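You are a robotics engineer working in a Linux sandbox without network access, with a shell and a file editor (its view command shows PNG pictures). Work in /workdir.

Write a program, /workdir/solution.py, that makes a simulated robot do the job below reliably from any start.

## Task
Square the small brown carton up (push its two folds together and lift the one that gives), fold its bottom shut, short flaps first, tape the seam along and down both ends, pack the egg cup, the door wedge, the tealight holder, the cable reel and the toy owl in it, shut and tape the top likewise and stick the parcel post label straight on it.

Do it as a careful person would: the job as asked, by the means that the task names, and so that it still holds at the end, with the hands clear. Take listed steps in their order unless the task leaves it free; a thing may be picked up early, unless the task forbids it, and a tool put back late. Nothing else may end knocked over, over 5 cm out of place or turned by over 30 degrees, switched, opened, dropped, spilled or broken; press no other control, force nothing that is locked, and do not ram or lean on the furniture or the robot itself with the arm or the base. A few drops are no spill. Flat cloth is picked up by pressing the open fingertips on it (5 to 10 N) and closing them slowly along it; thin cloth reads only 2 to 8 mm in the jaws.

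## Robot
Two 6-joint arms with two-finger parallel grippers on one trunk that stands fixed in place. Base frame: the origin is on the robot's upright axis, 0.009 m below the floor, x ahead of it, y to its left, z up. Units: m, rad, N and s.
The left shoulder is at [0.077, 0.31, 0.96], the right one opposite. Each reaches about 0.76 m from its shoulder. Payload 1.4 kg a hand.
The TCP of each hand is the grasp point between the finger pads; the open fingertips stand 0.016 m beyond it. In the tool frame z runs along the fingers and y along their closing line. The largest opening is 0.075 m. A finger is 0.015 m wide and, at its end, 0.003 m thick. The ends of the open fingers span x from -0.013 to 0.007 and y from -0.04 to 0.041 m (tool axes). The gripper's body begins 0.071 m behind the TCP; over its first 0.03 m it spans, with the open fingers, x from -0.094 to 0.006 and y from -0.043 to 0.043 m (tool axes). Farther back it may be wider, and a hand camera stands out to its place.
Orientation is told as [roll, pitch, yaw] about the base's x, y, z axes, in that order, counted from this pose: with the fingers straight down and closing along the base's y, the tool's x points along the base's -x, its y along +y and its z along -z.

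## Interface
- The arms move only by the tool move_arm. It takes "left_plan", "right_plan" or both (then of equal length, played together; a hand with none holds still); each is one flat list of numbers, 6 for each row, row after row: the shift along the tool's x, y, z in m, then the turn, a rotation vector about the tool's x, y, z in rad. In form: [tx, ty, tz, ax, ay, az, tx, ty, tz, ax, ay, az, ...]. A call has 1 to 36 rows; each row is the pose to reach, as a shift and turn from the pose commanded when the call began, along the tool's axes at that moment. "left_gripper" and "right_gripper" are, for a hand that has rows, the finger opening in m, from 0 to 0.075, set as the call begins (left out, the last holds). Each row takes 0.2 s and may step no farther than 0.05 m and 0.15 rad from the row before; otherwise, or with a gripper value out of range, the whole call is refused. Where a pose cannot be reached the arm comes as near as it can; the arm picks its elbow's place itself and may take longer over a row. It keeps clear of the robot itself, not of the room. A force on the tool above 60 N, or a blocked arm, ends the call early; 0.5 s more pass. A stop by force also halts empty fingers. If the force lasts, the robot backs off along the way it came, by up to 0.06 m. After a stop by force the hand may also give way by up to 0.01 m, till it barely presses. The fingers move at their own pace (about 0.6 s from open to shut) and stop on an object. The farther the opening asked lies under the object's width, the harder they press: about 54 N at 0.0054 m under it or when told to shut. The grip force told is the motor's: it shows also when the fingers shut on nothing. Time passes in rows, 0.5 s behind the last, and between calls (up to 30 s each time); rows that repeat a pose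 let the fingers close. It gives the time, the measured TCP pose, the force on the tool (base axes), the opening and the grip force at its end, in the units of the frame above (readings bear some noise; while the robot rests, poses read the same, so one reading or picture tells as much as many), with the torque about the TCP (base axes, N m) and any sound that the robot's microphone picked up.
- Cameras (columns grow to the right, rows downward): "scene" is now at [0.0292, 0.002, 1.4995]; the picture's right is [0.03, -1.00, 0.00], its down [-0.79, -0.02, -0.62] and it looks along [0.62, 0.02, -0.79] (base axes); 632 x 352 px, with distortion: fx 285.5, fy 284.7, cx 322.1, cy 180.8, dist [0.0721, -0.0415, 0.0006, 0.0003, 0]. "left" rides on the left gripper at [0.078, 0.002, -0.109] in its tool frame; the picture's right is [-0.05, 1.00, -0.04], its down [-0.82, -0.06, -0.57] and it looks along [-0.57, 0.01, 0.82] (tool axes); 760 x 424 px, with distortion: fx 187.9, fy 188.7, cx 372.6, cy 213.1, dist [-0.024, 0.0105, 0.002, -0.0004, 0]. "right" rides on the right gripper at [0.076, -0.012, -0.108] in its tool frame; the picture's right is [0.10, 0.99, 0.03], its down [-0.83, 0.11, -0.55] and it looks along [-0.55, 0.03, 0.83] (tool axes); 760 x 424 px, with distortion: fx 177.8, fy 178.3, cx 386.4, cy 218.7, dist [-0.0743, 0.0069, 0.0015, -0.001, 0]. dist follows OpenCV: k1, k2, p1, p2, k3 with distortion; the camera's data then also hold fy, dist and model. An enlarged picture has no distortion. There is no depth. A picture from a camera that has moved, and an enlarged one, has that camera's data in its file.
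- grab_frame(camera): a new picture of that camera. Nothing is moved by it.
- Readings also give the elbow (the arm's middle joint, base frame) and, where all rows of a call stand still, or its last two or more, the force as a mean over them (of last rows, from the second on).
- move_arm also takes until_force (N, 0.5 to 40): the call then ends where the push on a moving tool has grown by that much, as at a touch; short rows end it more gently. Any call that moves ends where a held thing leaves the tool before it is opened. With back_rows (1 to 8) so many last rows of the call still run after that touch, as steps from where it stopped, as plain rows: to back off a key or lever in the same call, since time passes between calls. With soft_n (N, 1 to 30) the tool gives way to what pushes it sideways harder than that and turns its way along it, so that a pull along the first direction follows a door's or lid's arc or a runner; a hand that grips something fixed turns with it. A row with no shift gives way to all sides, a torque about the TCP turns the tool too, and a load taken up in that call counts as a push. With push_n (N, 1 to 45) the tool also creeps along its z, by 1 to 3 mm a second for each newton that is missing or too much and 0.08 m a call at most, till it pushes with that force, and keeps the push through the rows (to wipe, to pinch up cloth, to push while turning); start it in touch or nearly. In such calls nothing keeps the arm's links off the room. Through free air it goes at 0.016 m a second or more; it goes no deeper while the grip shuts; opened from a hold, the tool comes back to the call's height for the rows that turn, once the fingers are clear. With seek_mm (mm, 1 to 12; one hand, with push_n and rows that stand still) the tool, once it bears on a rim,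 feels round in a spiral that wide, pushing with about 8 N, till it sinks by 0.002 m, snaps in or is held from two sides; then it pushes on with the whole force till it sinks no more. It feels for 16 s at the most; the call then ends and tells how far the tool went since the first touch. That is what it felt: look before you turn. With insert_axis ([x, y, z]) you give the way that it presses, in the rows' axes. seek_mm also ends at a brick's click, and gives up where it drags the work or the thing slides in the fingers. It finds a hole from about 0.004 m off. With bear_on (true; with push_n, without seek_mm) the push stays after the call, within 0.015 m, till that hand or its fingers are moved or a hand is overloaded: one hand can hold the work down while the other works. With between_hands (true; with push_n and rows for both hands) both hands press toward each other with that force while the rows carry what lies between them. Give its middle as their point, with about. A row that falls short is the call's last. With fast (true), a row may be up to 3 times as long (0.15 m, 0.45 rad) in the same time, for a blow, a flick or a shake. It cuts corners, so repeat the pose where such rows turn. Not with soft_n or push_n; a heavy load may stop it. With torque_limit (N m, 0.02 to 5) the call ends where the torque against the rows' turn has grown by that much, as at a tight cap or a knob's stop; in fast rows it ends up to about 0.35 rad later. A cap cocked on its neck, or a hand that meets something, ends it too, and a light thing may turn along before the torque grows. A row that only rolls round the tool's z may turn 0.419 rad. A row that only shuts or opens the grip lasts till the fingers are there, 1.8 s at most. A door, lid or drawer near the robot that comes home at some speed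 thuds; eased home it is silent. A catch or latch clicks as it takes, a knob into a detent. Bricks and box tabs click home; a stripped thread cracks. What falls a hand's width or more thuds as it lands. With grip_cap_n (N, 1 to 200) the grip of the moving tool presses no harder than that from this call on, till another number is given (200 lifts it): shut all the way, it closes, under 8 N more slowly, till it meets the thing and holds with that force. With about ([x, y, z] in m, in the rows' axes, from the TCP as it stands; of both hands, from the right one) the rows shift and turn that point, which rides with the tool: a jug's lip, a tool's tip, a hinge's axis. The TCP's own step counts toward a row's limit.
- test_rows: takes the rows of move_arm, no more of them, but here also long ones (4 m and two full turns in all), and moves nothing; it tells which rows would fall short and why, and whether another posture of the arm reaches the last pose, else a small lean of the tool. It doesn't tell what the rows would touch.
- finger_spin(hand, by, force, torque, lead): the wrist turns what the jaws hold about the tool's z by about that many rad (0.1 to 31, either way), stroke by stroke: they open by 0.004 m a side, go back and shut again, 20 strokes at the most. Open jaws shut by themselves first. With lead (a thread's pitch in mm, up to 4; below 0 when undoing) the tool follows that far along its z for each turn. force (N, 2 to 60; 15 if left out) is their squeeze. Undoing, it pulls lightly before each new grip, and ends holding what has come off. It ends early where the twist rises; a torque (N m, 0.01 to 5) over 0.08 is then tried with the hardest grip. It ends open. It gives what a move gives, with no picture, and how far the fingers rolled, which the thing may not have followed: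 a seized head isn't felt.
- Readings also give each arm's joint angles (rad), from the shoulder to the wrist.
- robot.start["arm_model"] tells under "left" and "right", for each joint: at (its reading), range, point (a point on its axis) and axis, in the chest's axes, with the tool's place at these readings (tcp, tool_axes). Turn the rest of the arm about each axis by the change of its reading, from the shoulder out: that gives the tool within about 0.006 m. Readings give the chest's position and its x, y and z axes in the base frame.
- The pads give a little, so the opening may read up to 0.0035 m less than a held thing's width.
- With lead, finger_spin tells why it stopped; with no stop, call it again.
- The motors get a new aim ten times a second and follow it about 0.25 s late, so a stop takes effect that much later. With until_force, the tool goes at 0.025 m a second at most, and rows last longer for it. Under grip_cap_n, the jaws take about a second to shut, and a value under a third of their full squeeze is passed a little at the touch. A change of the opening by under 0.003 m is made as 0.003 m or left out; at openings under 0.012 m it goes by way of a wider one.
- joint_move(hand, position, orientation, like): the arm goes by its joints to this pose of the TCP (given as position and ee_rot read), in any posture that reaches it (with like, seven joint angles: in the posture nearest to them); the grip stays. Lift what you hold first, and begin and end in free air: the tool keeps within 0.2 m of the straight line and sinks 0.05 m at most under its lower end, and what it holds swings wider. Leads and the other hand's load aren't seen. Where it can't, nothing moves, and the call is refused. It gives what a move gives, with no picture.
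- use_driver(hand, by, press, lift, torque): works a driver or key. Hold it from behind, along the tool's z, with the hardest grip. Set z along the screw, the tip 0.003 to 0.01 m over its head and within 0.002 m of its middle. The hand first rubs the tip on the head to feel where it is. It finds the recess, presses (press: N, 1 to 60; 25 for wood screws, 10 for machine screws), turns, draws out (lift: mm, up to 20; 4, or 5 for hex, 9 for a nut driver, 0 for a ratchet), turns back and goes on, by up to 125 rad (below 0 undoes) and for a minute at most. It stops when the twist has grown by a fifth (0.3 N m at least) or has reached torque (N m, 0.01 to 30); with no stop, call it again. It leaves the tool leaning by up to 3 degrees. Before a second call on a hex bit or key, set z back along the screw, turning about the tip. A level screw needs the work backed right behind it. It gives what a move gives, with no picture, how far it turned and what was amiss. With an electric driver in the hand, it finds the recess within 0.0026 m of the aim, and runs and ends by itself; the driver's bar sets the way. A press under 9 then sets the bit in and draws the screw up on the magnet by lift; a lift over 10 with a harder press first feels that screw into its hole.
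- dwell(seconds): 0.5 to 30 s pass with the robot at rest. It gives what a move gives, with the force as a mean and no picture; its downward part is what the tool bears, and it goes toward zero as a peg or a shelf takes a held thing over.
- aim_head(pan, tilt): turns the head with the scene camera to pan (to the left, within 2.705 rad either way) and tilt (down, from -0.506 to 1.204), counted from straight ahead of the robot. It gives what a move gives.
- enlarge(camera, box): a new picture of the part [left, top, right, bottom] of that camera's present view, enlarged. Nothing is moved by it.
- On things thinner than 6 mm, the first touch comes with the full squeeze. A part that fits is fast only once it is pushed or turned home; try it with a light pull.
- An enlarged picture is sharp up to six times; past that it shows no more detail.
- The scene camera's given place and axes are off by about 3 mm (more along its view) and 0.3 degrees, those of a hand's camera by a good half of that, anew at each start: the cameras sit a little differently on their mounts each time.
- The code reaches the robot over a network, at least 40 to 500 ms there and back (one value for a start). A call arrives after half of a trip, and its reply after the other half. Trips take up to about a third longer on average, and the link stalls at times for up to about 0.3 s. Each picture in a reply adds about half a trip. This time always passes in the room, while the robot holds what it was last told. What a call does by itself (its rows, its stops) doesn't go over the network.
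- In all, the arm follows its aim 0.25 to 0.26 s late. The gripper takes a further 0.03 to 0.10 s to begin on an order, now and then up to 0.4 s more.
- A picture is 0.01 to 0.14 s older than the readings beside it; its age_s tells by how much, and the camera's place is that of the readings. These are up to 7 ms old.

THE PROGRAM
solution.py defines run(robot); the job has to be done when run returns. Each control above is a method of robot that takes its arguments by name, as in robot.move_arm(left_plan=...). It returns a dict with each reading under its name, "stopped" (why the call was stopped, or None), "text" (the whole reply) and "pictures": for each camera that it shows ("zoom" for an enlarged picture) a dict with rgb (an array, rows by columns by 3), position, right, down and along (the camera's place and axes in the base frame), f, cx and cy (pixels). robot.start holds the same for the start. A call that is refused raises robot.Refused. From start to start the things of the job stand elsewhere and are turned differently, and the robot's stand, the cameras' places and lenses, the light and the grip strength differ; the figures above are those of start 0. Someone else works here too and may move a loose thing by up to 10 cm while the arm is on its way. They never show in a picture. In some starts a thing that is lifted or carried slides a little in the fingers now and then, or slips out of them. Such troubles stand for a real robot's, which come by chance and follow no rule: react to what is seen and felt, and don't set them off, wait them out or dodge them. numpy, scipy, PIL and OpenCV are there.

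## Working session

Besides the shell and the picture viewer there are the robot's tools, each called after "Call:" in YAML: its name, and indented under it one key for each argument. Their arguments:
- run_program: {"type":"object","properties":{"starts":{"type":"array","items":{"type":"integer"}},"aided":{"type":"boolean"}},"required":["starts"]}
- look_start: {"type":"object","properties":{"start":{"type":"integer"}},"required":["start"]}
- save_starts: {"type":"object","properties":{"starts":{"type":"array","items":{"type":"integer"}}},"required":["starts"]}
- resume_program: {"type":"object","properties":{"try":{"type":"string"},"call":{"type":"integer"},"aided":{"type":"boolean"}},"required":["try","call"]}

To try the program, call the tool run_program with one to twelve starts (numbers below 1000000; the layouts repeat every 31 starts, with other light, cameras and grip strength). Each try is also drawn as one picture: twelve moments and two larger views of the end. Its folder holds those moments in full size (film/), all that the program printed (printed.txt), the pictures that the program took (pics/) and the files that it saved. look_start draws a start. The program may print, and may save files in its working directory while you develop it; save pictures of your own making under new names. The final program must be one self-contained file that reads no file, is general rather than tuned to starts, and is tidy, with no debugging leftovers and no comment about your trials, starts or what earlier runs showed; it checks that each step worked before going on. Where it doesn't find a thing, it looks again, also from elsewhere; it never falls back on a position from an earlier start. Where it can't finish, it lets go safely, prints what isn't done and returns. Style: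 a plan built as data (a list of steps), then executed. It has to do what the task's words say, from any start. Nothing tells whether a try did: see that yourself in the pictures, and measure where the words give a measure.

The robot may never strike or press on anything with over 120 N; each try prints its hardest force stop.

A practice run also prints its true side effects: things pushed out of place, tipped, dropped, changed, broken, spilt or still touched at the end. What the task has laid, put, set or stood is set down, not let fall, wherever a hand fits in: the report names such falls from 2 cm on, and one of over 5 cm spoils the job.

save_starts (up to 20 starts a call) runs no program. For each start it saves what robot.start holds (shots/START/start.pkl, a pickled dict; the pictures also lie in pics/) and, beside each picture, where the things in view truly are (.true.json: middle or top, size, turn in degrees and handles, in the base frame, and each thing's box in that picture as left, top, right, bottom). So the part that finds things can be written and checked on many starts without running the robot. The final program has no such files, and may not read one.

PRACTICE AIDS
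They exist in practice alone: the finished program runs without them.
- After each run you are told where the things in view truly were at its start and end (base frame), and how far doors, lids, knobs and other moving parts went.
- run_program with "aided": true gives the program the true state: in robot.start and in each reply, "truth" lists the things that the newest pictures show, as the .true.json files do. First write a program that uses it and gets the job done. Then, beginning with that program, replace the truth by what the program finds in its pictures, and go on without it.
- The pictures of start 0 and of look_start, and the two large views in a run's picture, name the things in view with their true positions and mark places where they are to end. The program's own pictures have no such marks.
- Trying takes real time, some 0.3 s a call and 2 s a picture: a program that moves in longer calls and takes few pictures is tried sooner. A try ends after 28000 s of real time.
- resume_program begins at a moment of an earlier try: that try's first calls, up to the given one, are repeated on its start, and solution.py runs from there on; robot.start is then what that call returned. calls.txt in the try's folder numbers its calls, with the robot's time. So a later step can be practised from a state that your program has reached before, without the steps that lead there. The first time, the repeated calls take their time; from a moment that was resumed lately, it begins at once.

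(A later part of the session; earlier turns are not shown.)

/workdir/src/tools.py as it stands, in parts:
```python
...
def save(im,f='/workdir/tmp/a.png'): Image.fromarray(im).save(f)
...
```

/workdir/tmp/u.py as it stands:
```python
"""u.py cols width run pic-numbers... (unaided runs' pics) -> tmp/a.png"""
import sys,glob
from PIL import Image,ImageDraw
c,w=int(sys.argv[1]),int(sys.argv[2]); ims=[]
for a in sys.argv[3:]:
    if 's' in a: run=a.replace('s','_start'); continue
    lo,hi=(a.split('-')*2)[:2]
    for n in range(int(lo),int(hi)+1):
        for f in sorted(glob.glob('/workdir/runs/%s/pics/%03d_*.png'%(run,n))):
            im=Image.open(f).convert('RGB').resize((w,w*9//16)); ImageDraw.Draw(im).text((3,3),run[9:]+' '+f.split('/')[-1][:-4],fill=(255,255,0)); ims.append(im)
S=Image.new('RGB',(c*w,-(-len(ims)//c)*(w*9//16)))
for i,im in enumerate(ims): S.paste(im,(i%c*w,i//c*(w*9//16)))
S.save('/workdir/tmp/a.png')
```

View /workdir/tmp/a.png

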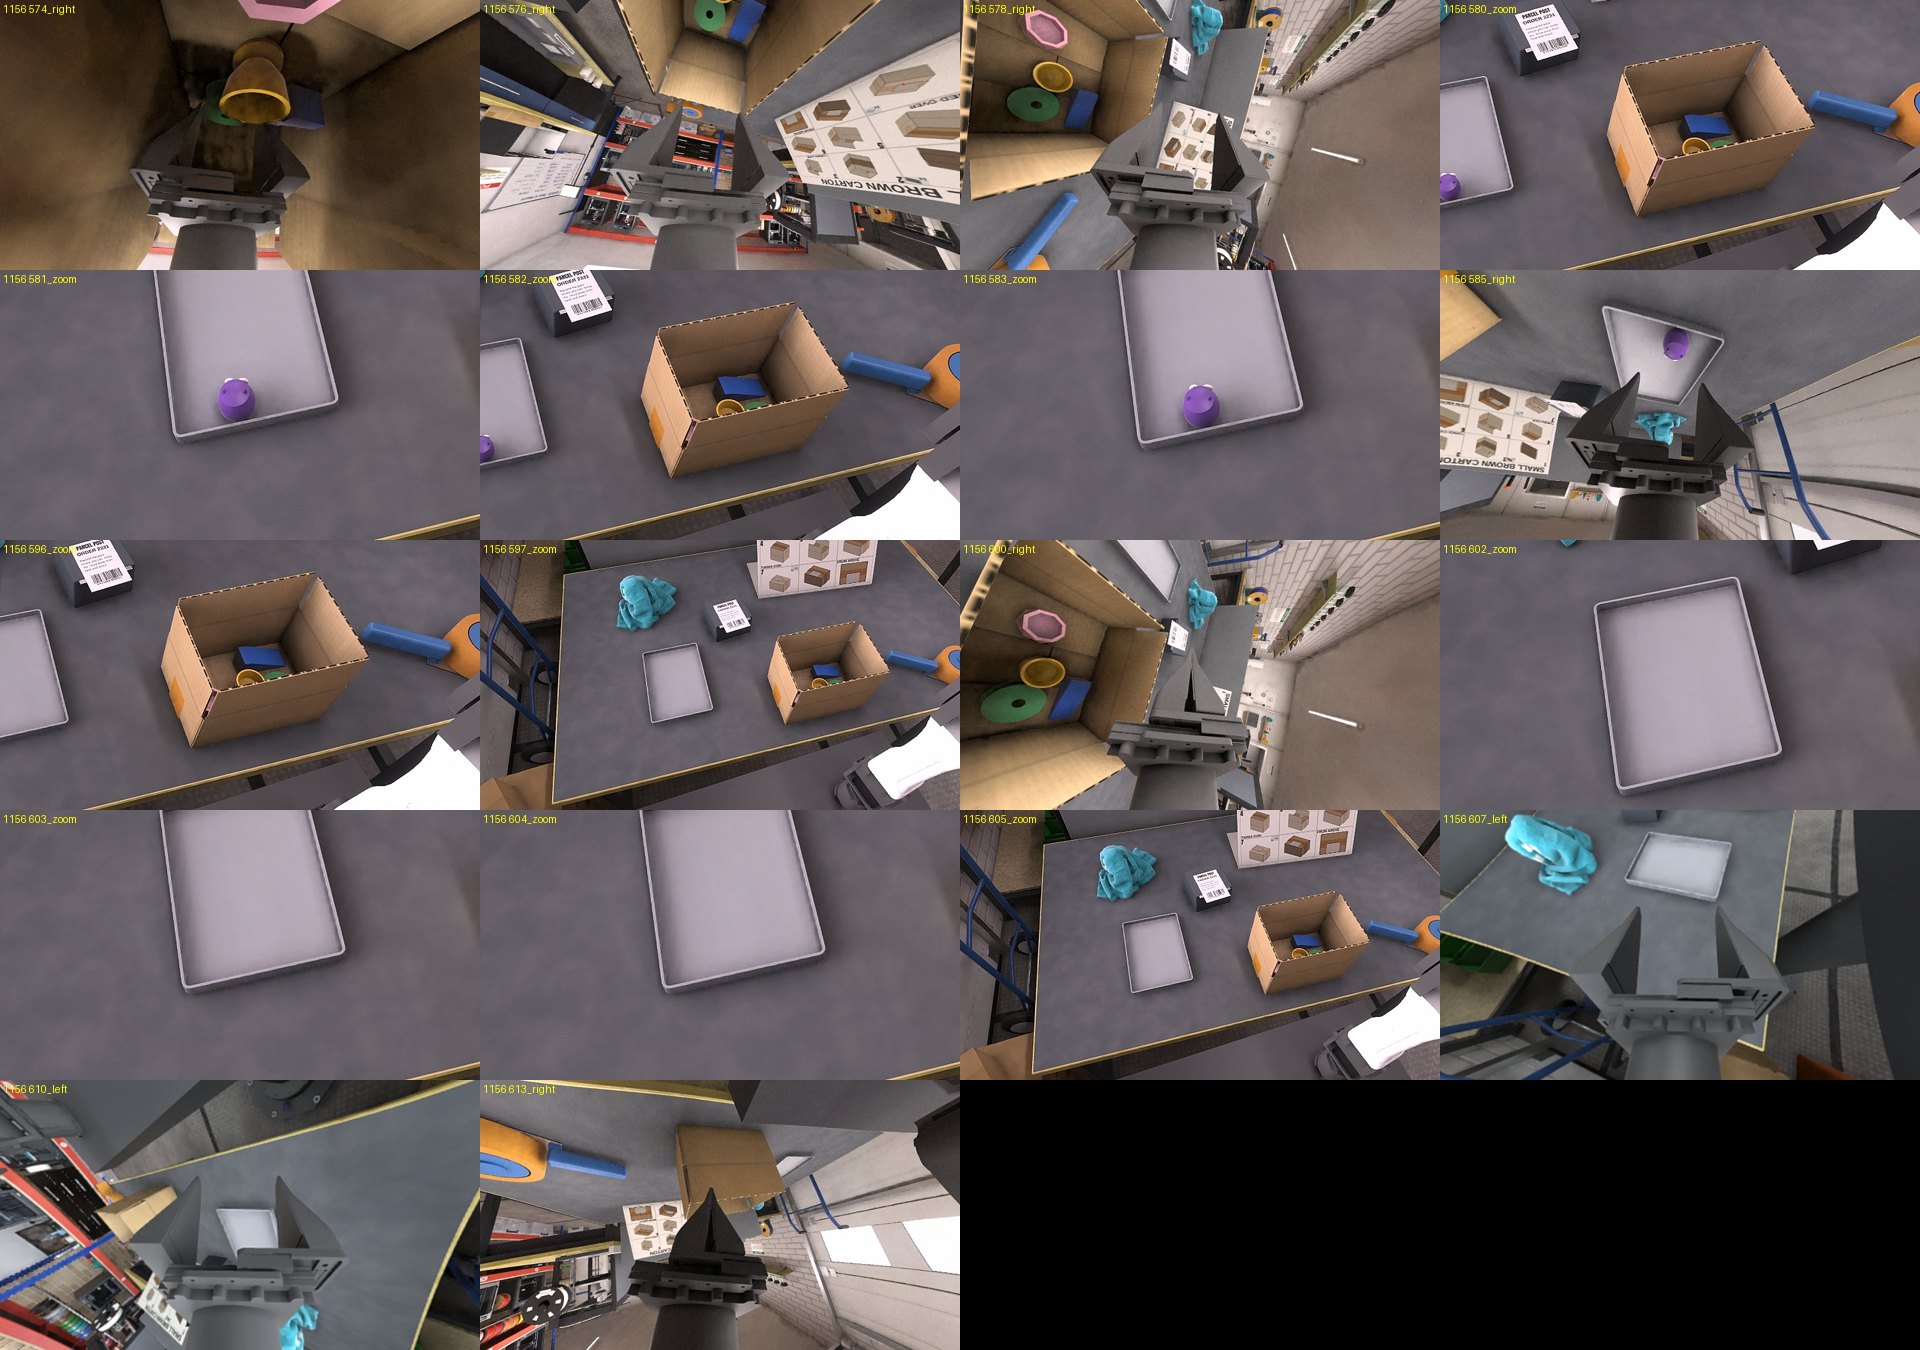

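```bash
cd /workdir && python3 - <<'E'
from PIL import Image,ImageDraw
ims=[]
for n in (610,631,653):
    im=Image.open(f'runs/083_start1156/pics/{n}_left.png').convert('RGB')
    c=im.crop((380,0,540,110)).resize((640,440),Image.LANCZOS); ImageDraw.Draw(c).text((3,3),str(n),fill=(255,255,0)); ims.append(c)
S=Image.new('RGB',(1920,440))
for i,c in enumerate(ims): S.paste(c,(640*i,0))
S.save('tmp/b.png')
E
for d in runs/083_start*; do echo "== $d"; cat $d/printed.txt | cut -c1-170 | uniq -c; done
python3 - <<'E'
import glob,json,numpy as np,cv2
from PIL import Image,ImageDraw
# for each try, the hand-camera picture that shows the most differently coloured things on brown card
ims=[]
for d in sorted(glob.glob('/workdir/runs/083_start*')):
    best=None
    fs=sorted(glob.glob(d+'/pics/*_right.png')+glob.glob(d+'/pics/*_left.png'),key=lambda f:int(f.split('/')[-1].split('_')[0]))
    print(d[-4:],[f.split('/')[-1][:-4] for f in fs if 540<int(f.split('/')[-1].split('_')[0])<720])
E
```

```text
== runs/083_start1148
      1 pack the toy owl: the toy owl has been moved
      1 The parcel is packed, taped and labelled.
== runs/083_start1151
      1 pack the cable reel: the cable reel is not in the hand
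      1 The parcel is packed, taped and labelled.
== runs/083_start1152
      1 tape the bottom seam from one end: the tape gun has slid in the hand
      1 pack the tealight holder: the tealight holder is not in the hand
      1 The parcel is packed, taped and labelled.
== runs/083_start1153
      1 pack the toy owl: the toy owl has been moved
      1 The parcel is packed, taped and labelled.
== runs/083_start1156
      1 pack the door wedge: the door wedge has been moved
      1 pack the toy owl: the move was stopped: stopped in row 11 (right hand): the held thing left the tool; the commanded pose is now the measured one
      9 pack the toy owl: the toy owl is not to be seen
      1 Not done: pack the toy owl; fold the short top flaps; fold the long top flaps; tape the top seam from one end; turn the carton end for end; tape the top seam from the oth
== runs/083_start1157
      2 pack the door wedge: the door wedge is not in the hand
      1 The parcel is packed, taped and labelled.
== runs/083_start1158
      1 The parcel is packed, taped and labelled.
== runs/083_start1161
      1 pack the egg cup: the egg cup is not in the hand
      1 The parcel is packed, taped and labelled.
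== runs/083_start1169
      1 pack the cable reel: the cable reel is not to be seen in the carton
      1 The parcel is packed, taped and labelled.
== runs/083_start1171
      1 The parcel is packed, taped and labelled.
== runs/083_start1172
      1 pack the cable reel: the cable reel is not in the hand
      1 The parcel is packed, taped and labelled.
== runs/083_start1173
      1 fold the long top flaps: a flap does not give
      1 The parcel is packed, taped and labelled.
1148 ['552_right', '568_right', '570_right', '572_right', '579_left', '592_left', '603_left', '605_left', '612_right', '627_right', '629_right', '631_right']
1151 ['544_left', '546_left', '552_right', '569_left', '580_left', '582_left', '588_right', '603_right', '605_right', '607_right', '614_left', '625_left', '627_left', '633_right', '649_right', '651_right', '653_right']
1152 ['559_right', '574_right', '576_right', '578_right', '585_left', '595_left', '597_left', '603_right', '618_right', '620_right', '622_right', '640_left', '650_left', '652_left', '658_right', '675_right', '677_right', '679_right']
1153 ['547_left', '549_left', '555_right', '570_right', '573_right', '575_right', '581_left', '591_left', '593_left', '599_right', '613_left', '624_left', '626_left', '632_right', '647_right', '649_right', '651_right']
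1156 ['546_right', '548_right', '550_right', '558_right', '574_right', '576_right', '578_right', '585_right', '600_right', '607_left', '610_left', '613_right', '621_right', '628_left', '631_left', '634_right', '643_right', '650_left', '653_left', '656_right', '664_right', '671_left', '674_left', '677_right', '686_right', '693_left', '697_left', '701_right', '709_right', '716_left']
1157 ['553_right', '555_right', '557_right', '563_left', '573_left', '575_left', '581_right', '598_right', '600_right', '602_right', '609_right', '624_right', '626_right', '628_right', '635_left', '645_left', '647_left', '653_right', '669_right', '671_right', '673_right']
1158 ['553_left', '563_left', '565_left', '571_right', '587_right', '589_right', '591_right', '597_left', '607_left', '609_left', '615_right', '631_right', '633_right', '635_right']
1161 ['543_right', '545_right', '551_right', '568_right', '570_right', '572_right', '578_left', '588_left', '590_left', '596_right', '612_right', '614_right', '616_right', '622_left', '632_left', '634_left', '640_right', '657_right', '659_right', '661_right']
1169 ['541_right', '543_right', '551_right', '558_right', '574_right', '576_right', '578_right', '671_right', '680_right', '705_right']
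1171 ['542_right', '544_right', '553_right', '568_right', '570_right', '572_right', '580_right', '596_right', '598_right', '600_right', '695_right', '704_right']
1172 ['551_right', '566_right', '568_right', '570_right', '588_left', '598_left', '600_left', '606_right', '622_right', '625_right', '627_right']
1173 ['541_left', '551_left', '553_left', '559_right', '575_right', '577_right', '579_right', '596_left', '607_left', '609_left', '615_right', '631_right', '633_right', '635_right']
```

View /workdir/tmp/b.png

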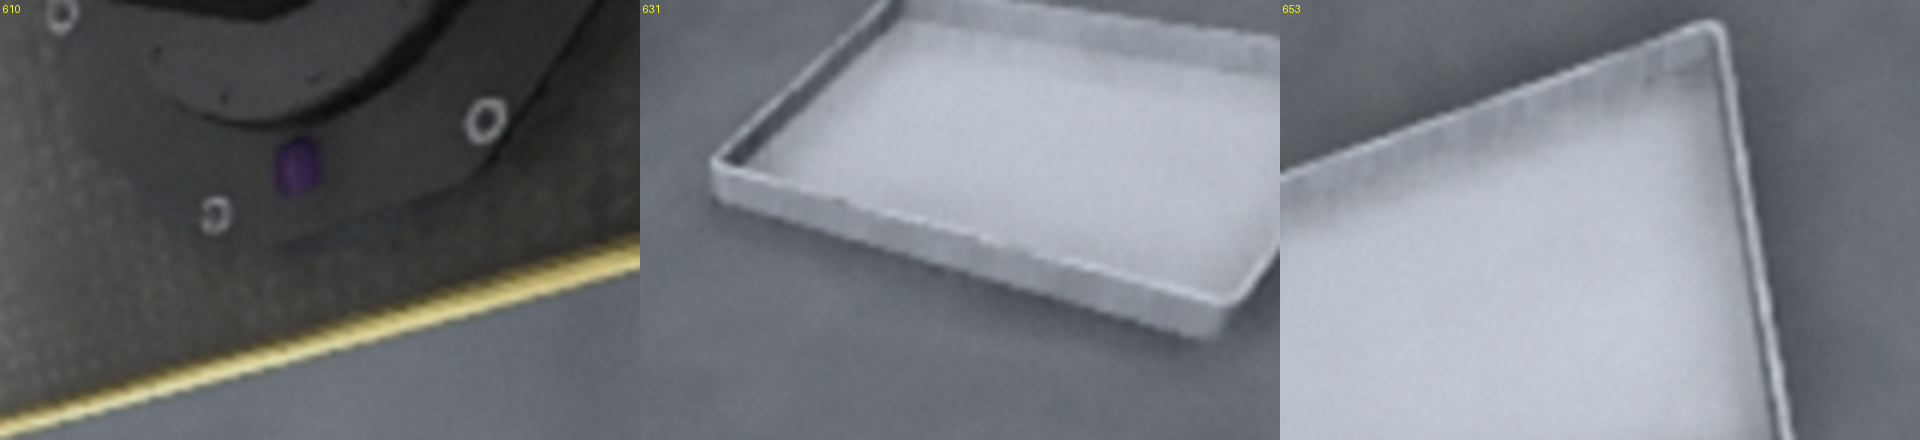

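```bash
cd /workdir && python3 tmp/u.py 3 640 083s1148 631 083s1151 653 083s1152 679 083s1153 651 083s1157 673 083s1158 635 083s1161 661 083s1169 578 083s1171 600 083s1172 627 083s1173 635; grep -nE "open\(|pickle|truth|imwrite|\.save\(|np\.load" solution.py | head; grep -niE "#.*(start [0-9]|run [0-9]|try [0-9]|trial|debug)" solution.py | head; python3 -c "import ast;ast.parse(open('solution.py').read());print('ok')"
```

```text
ok
```

View /workdir/tmp/a.png

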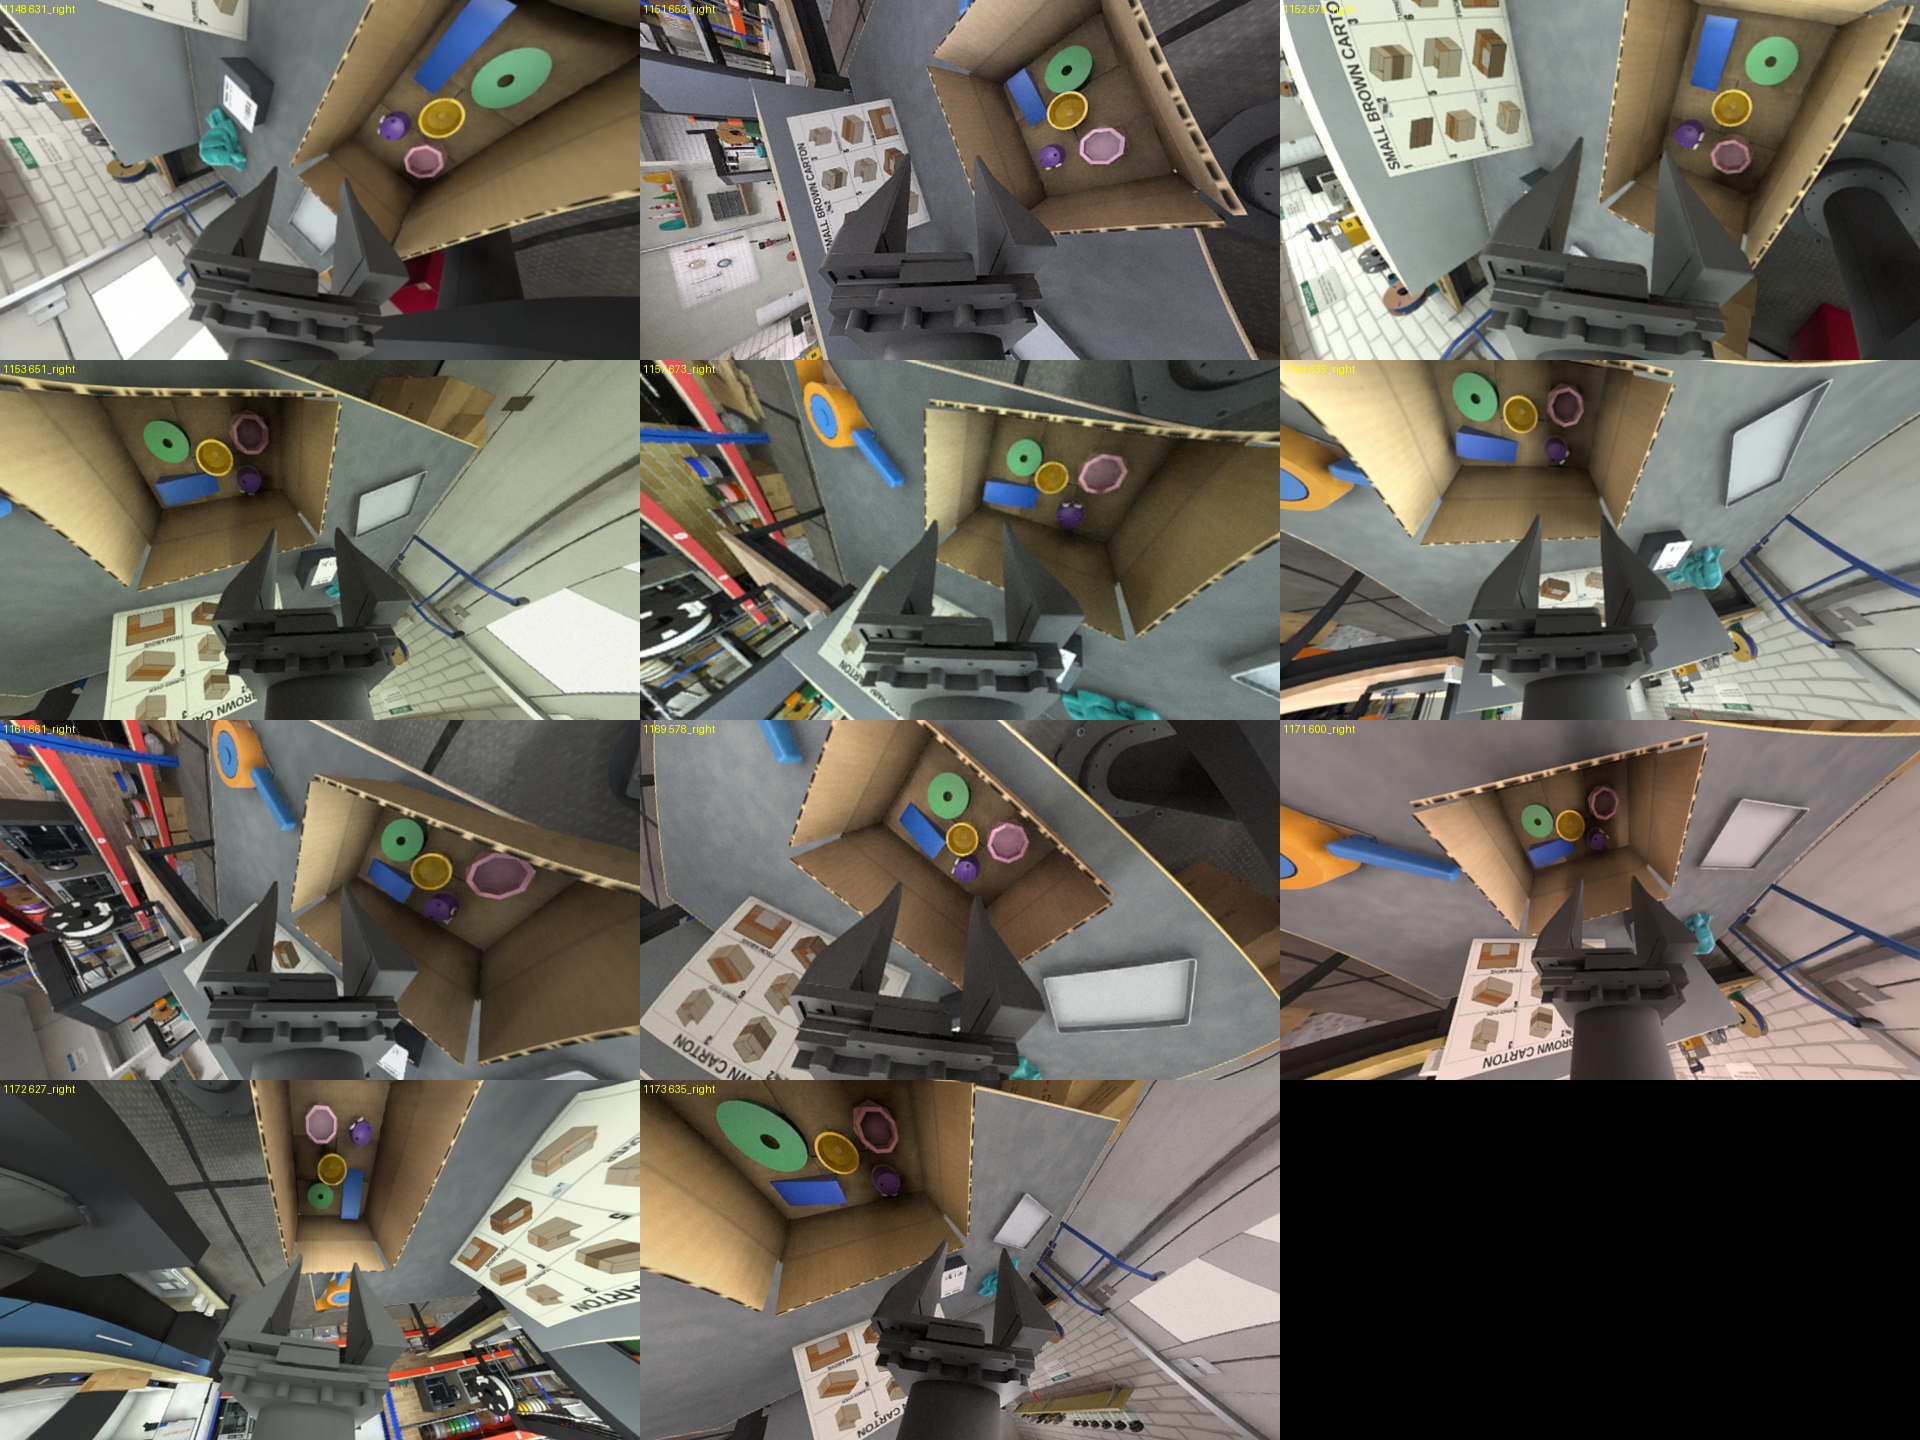

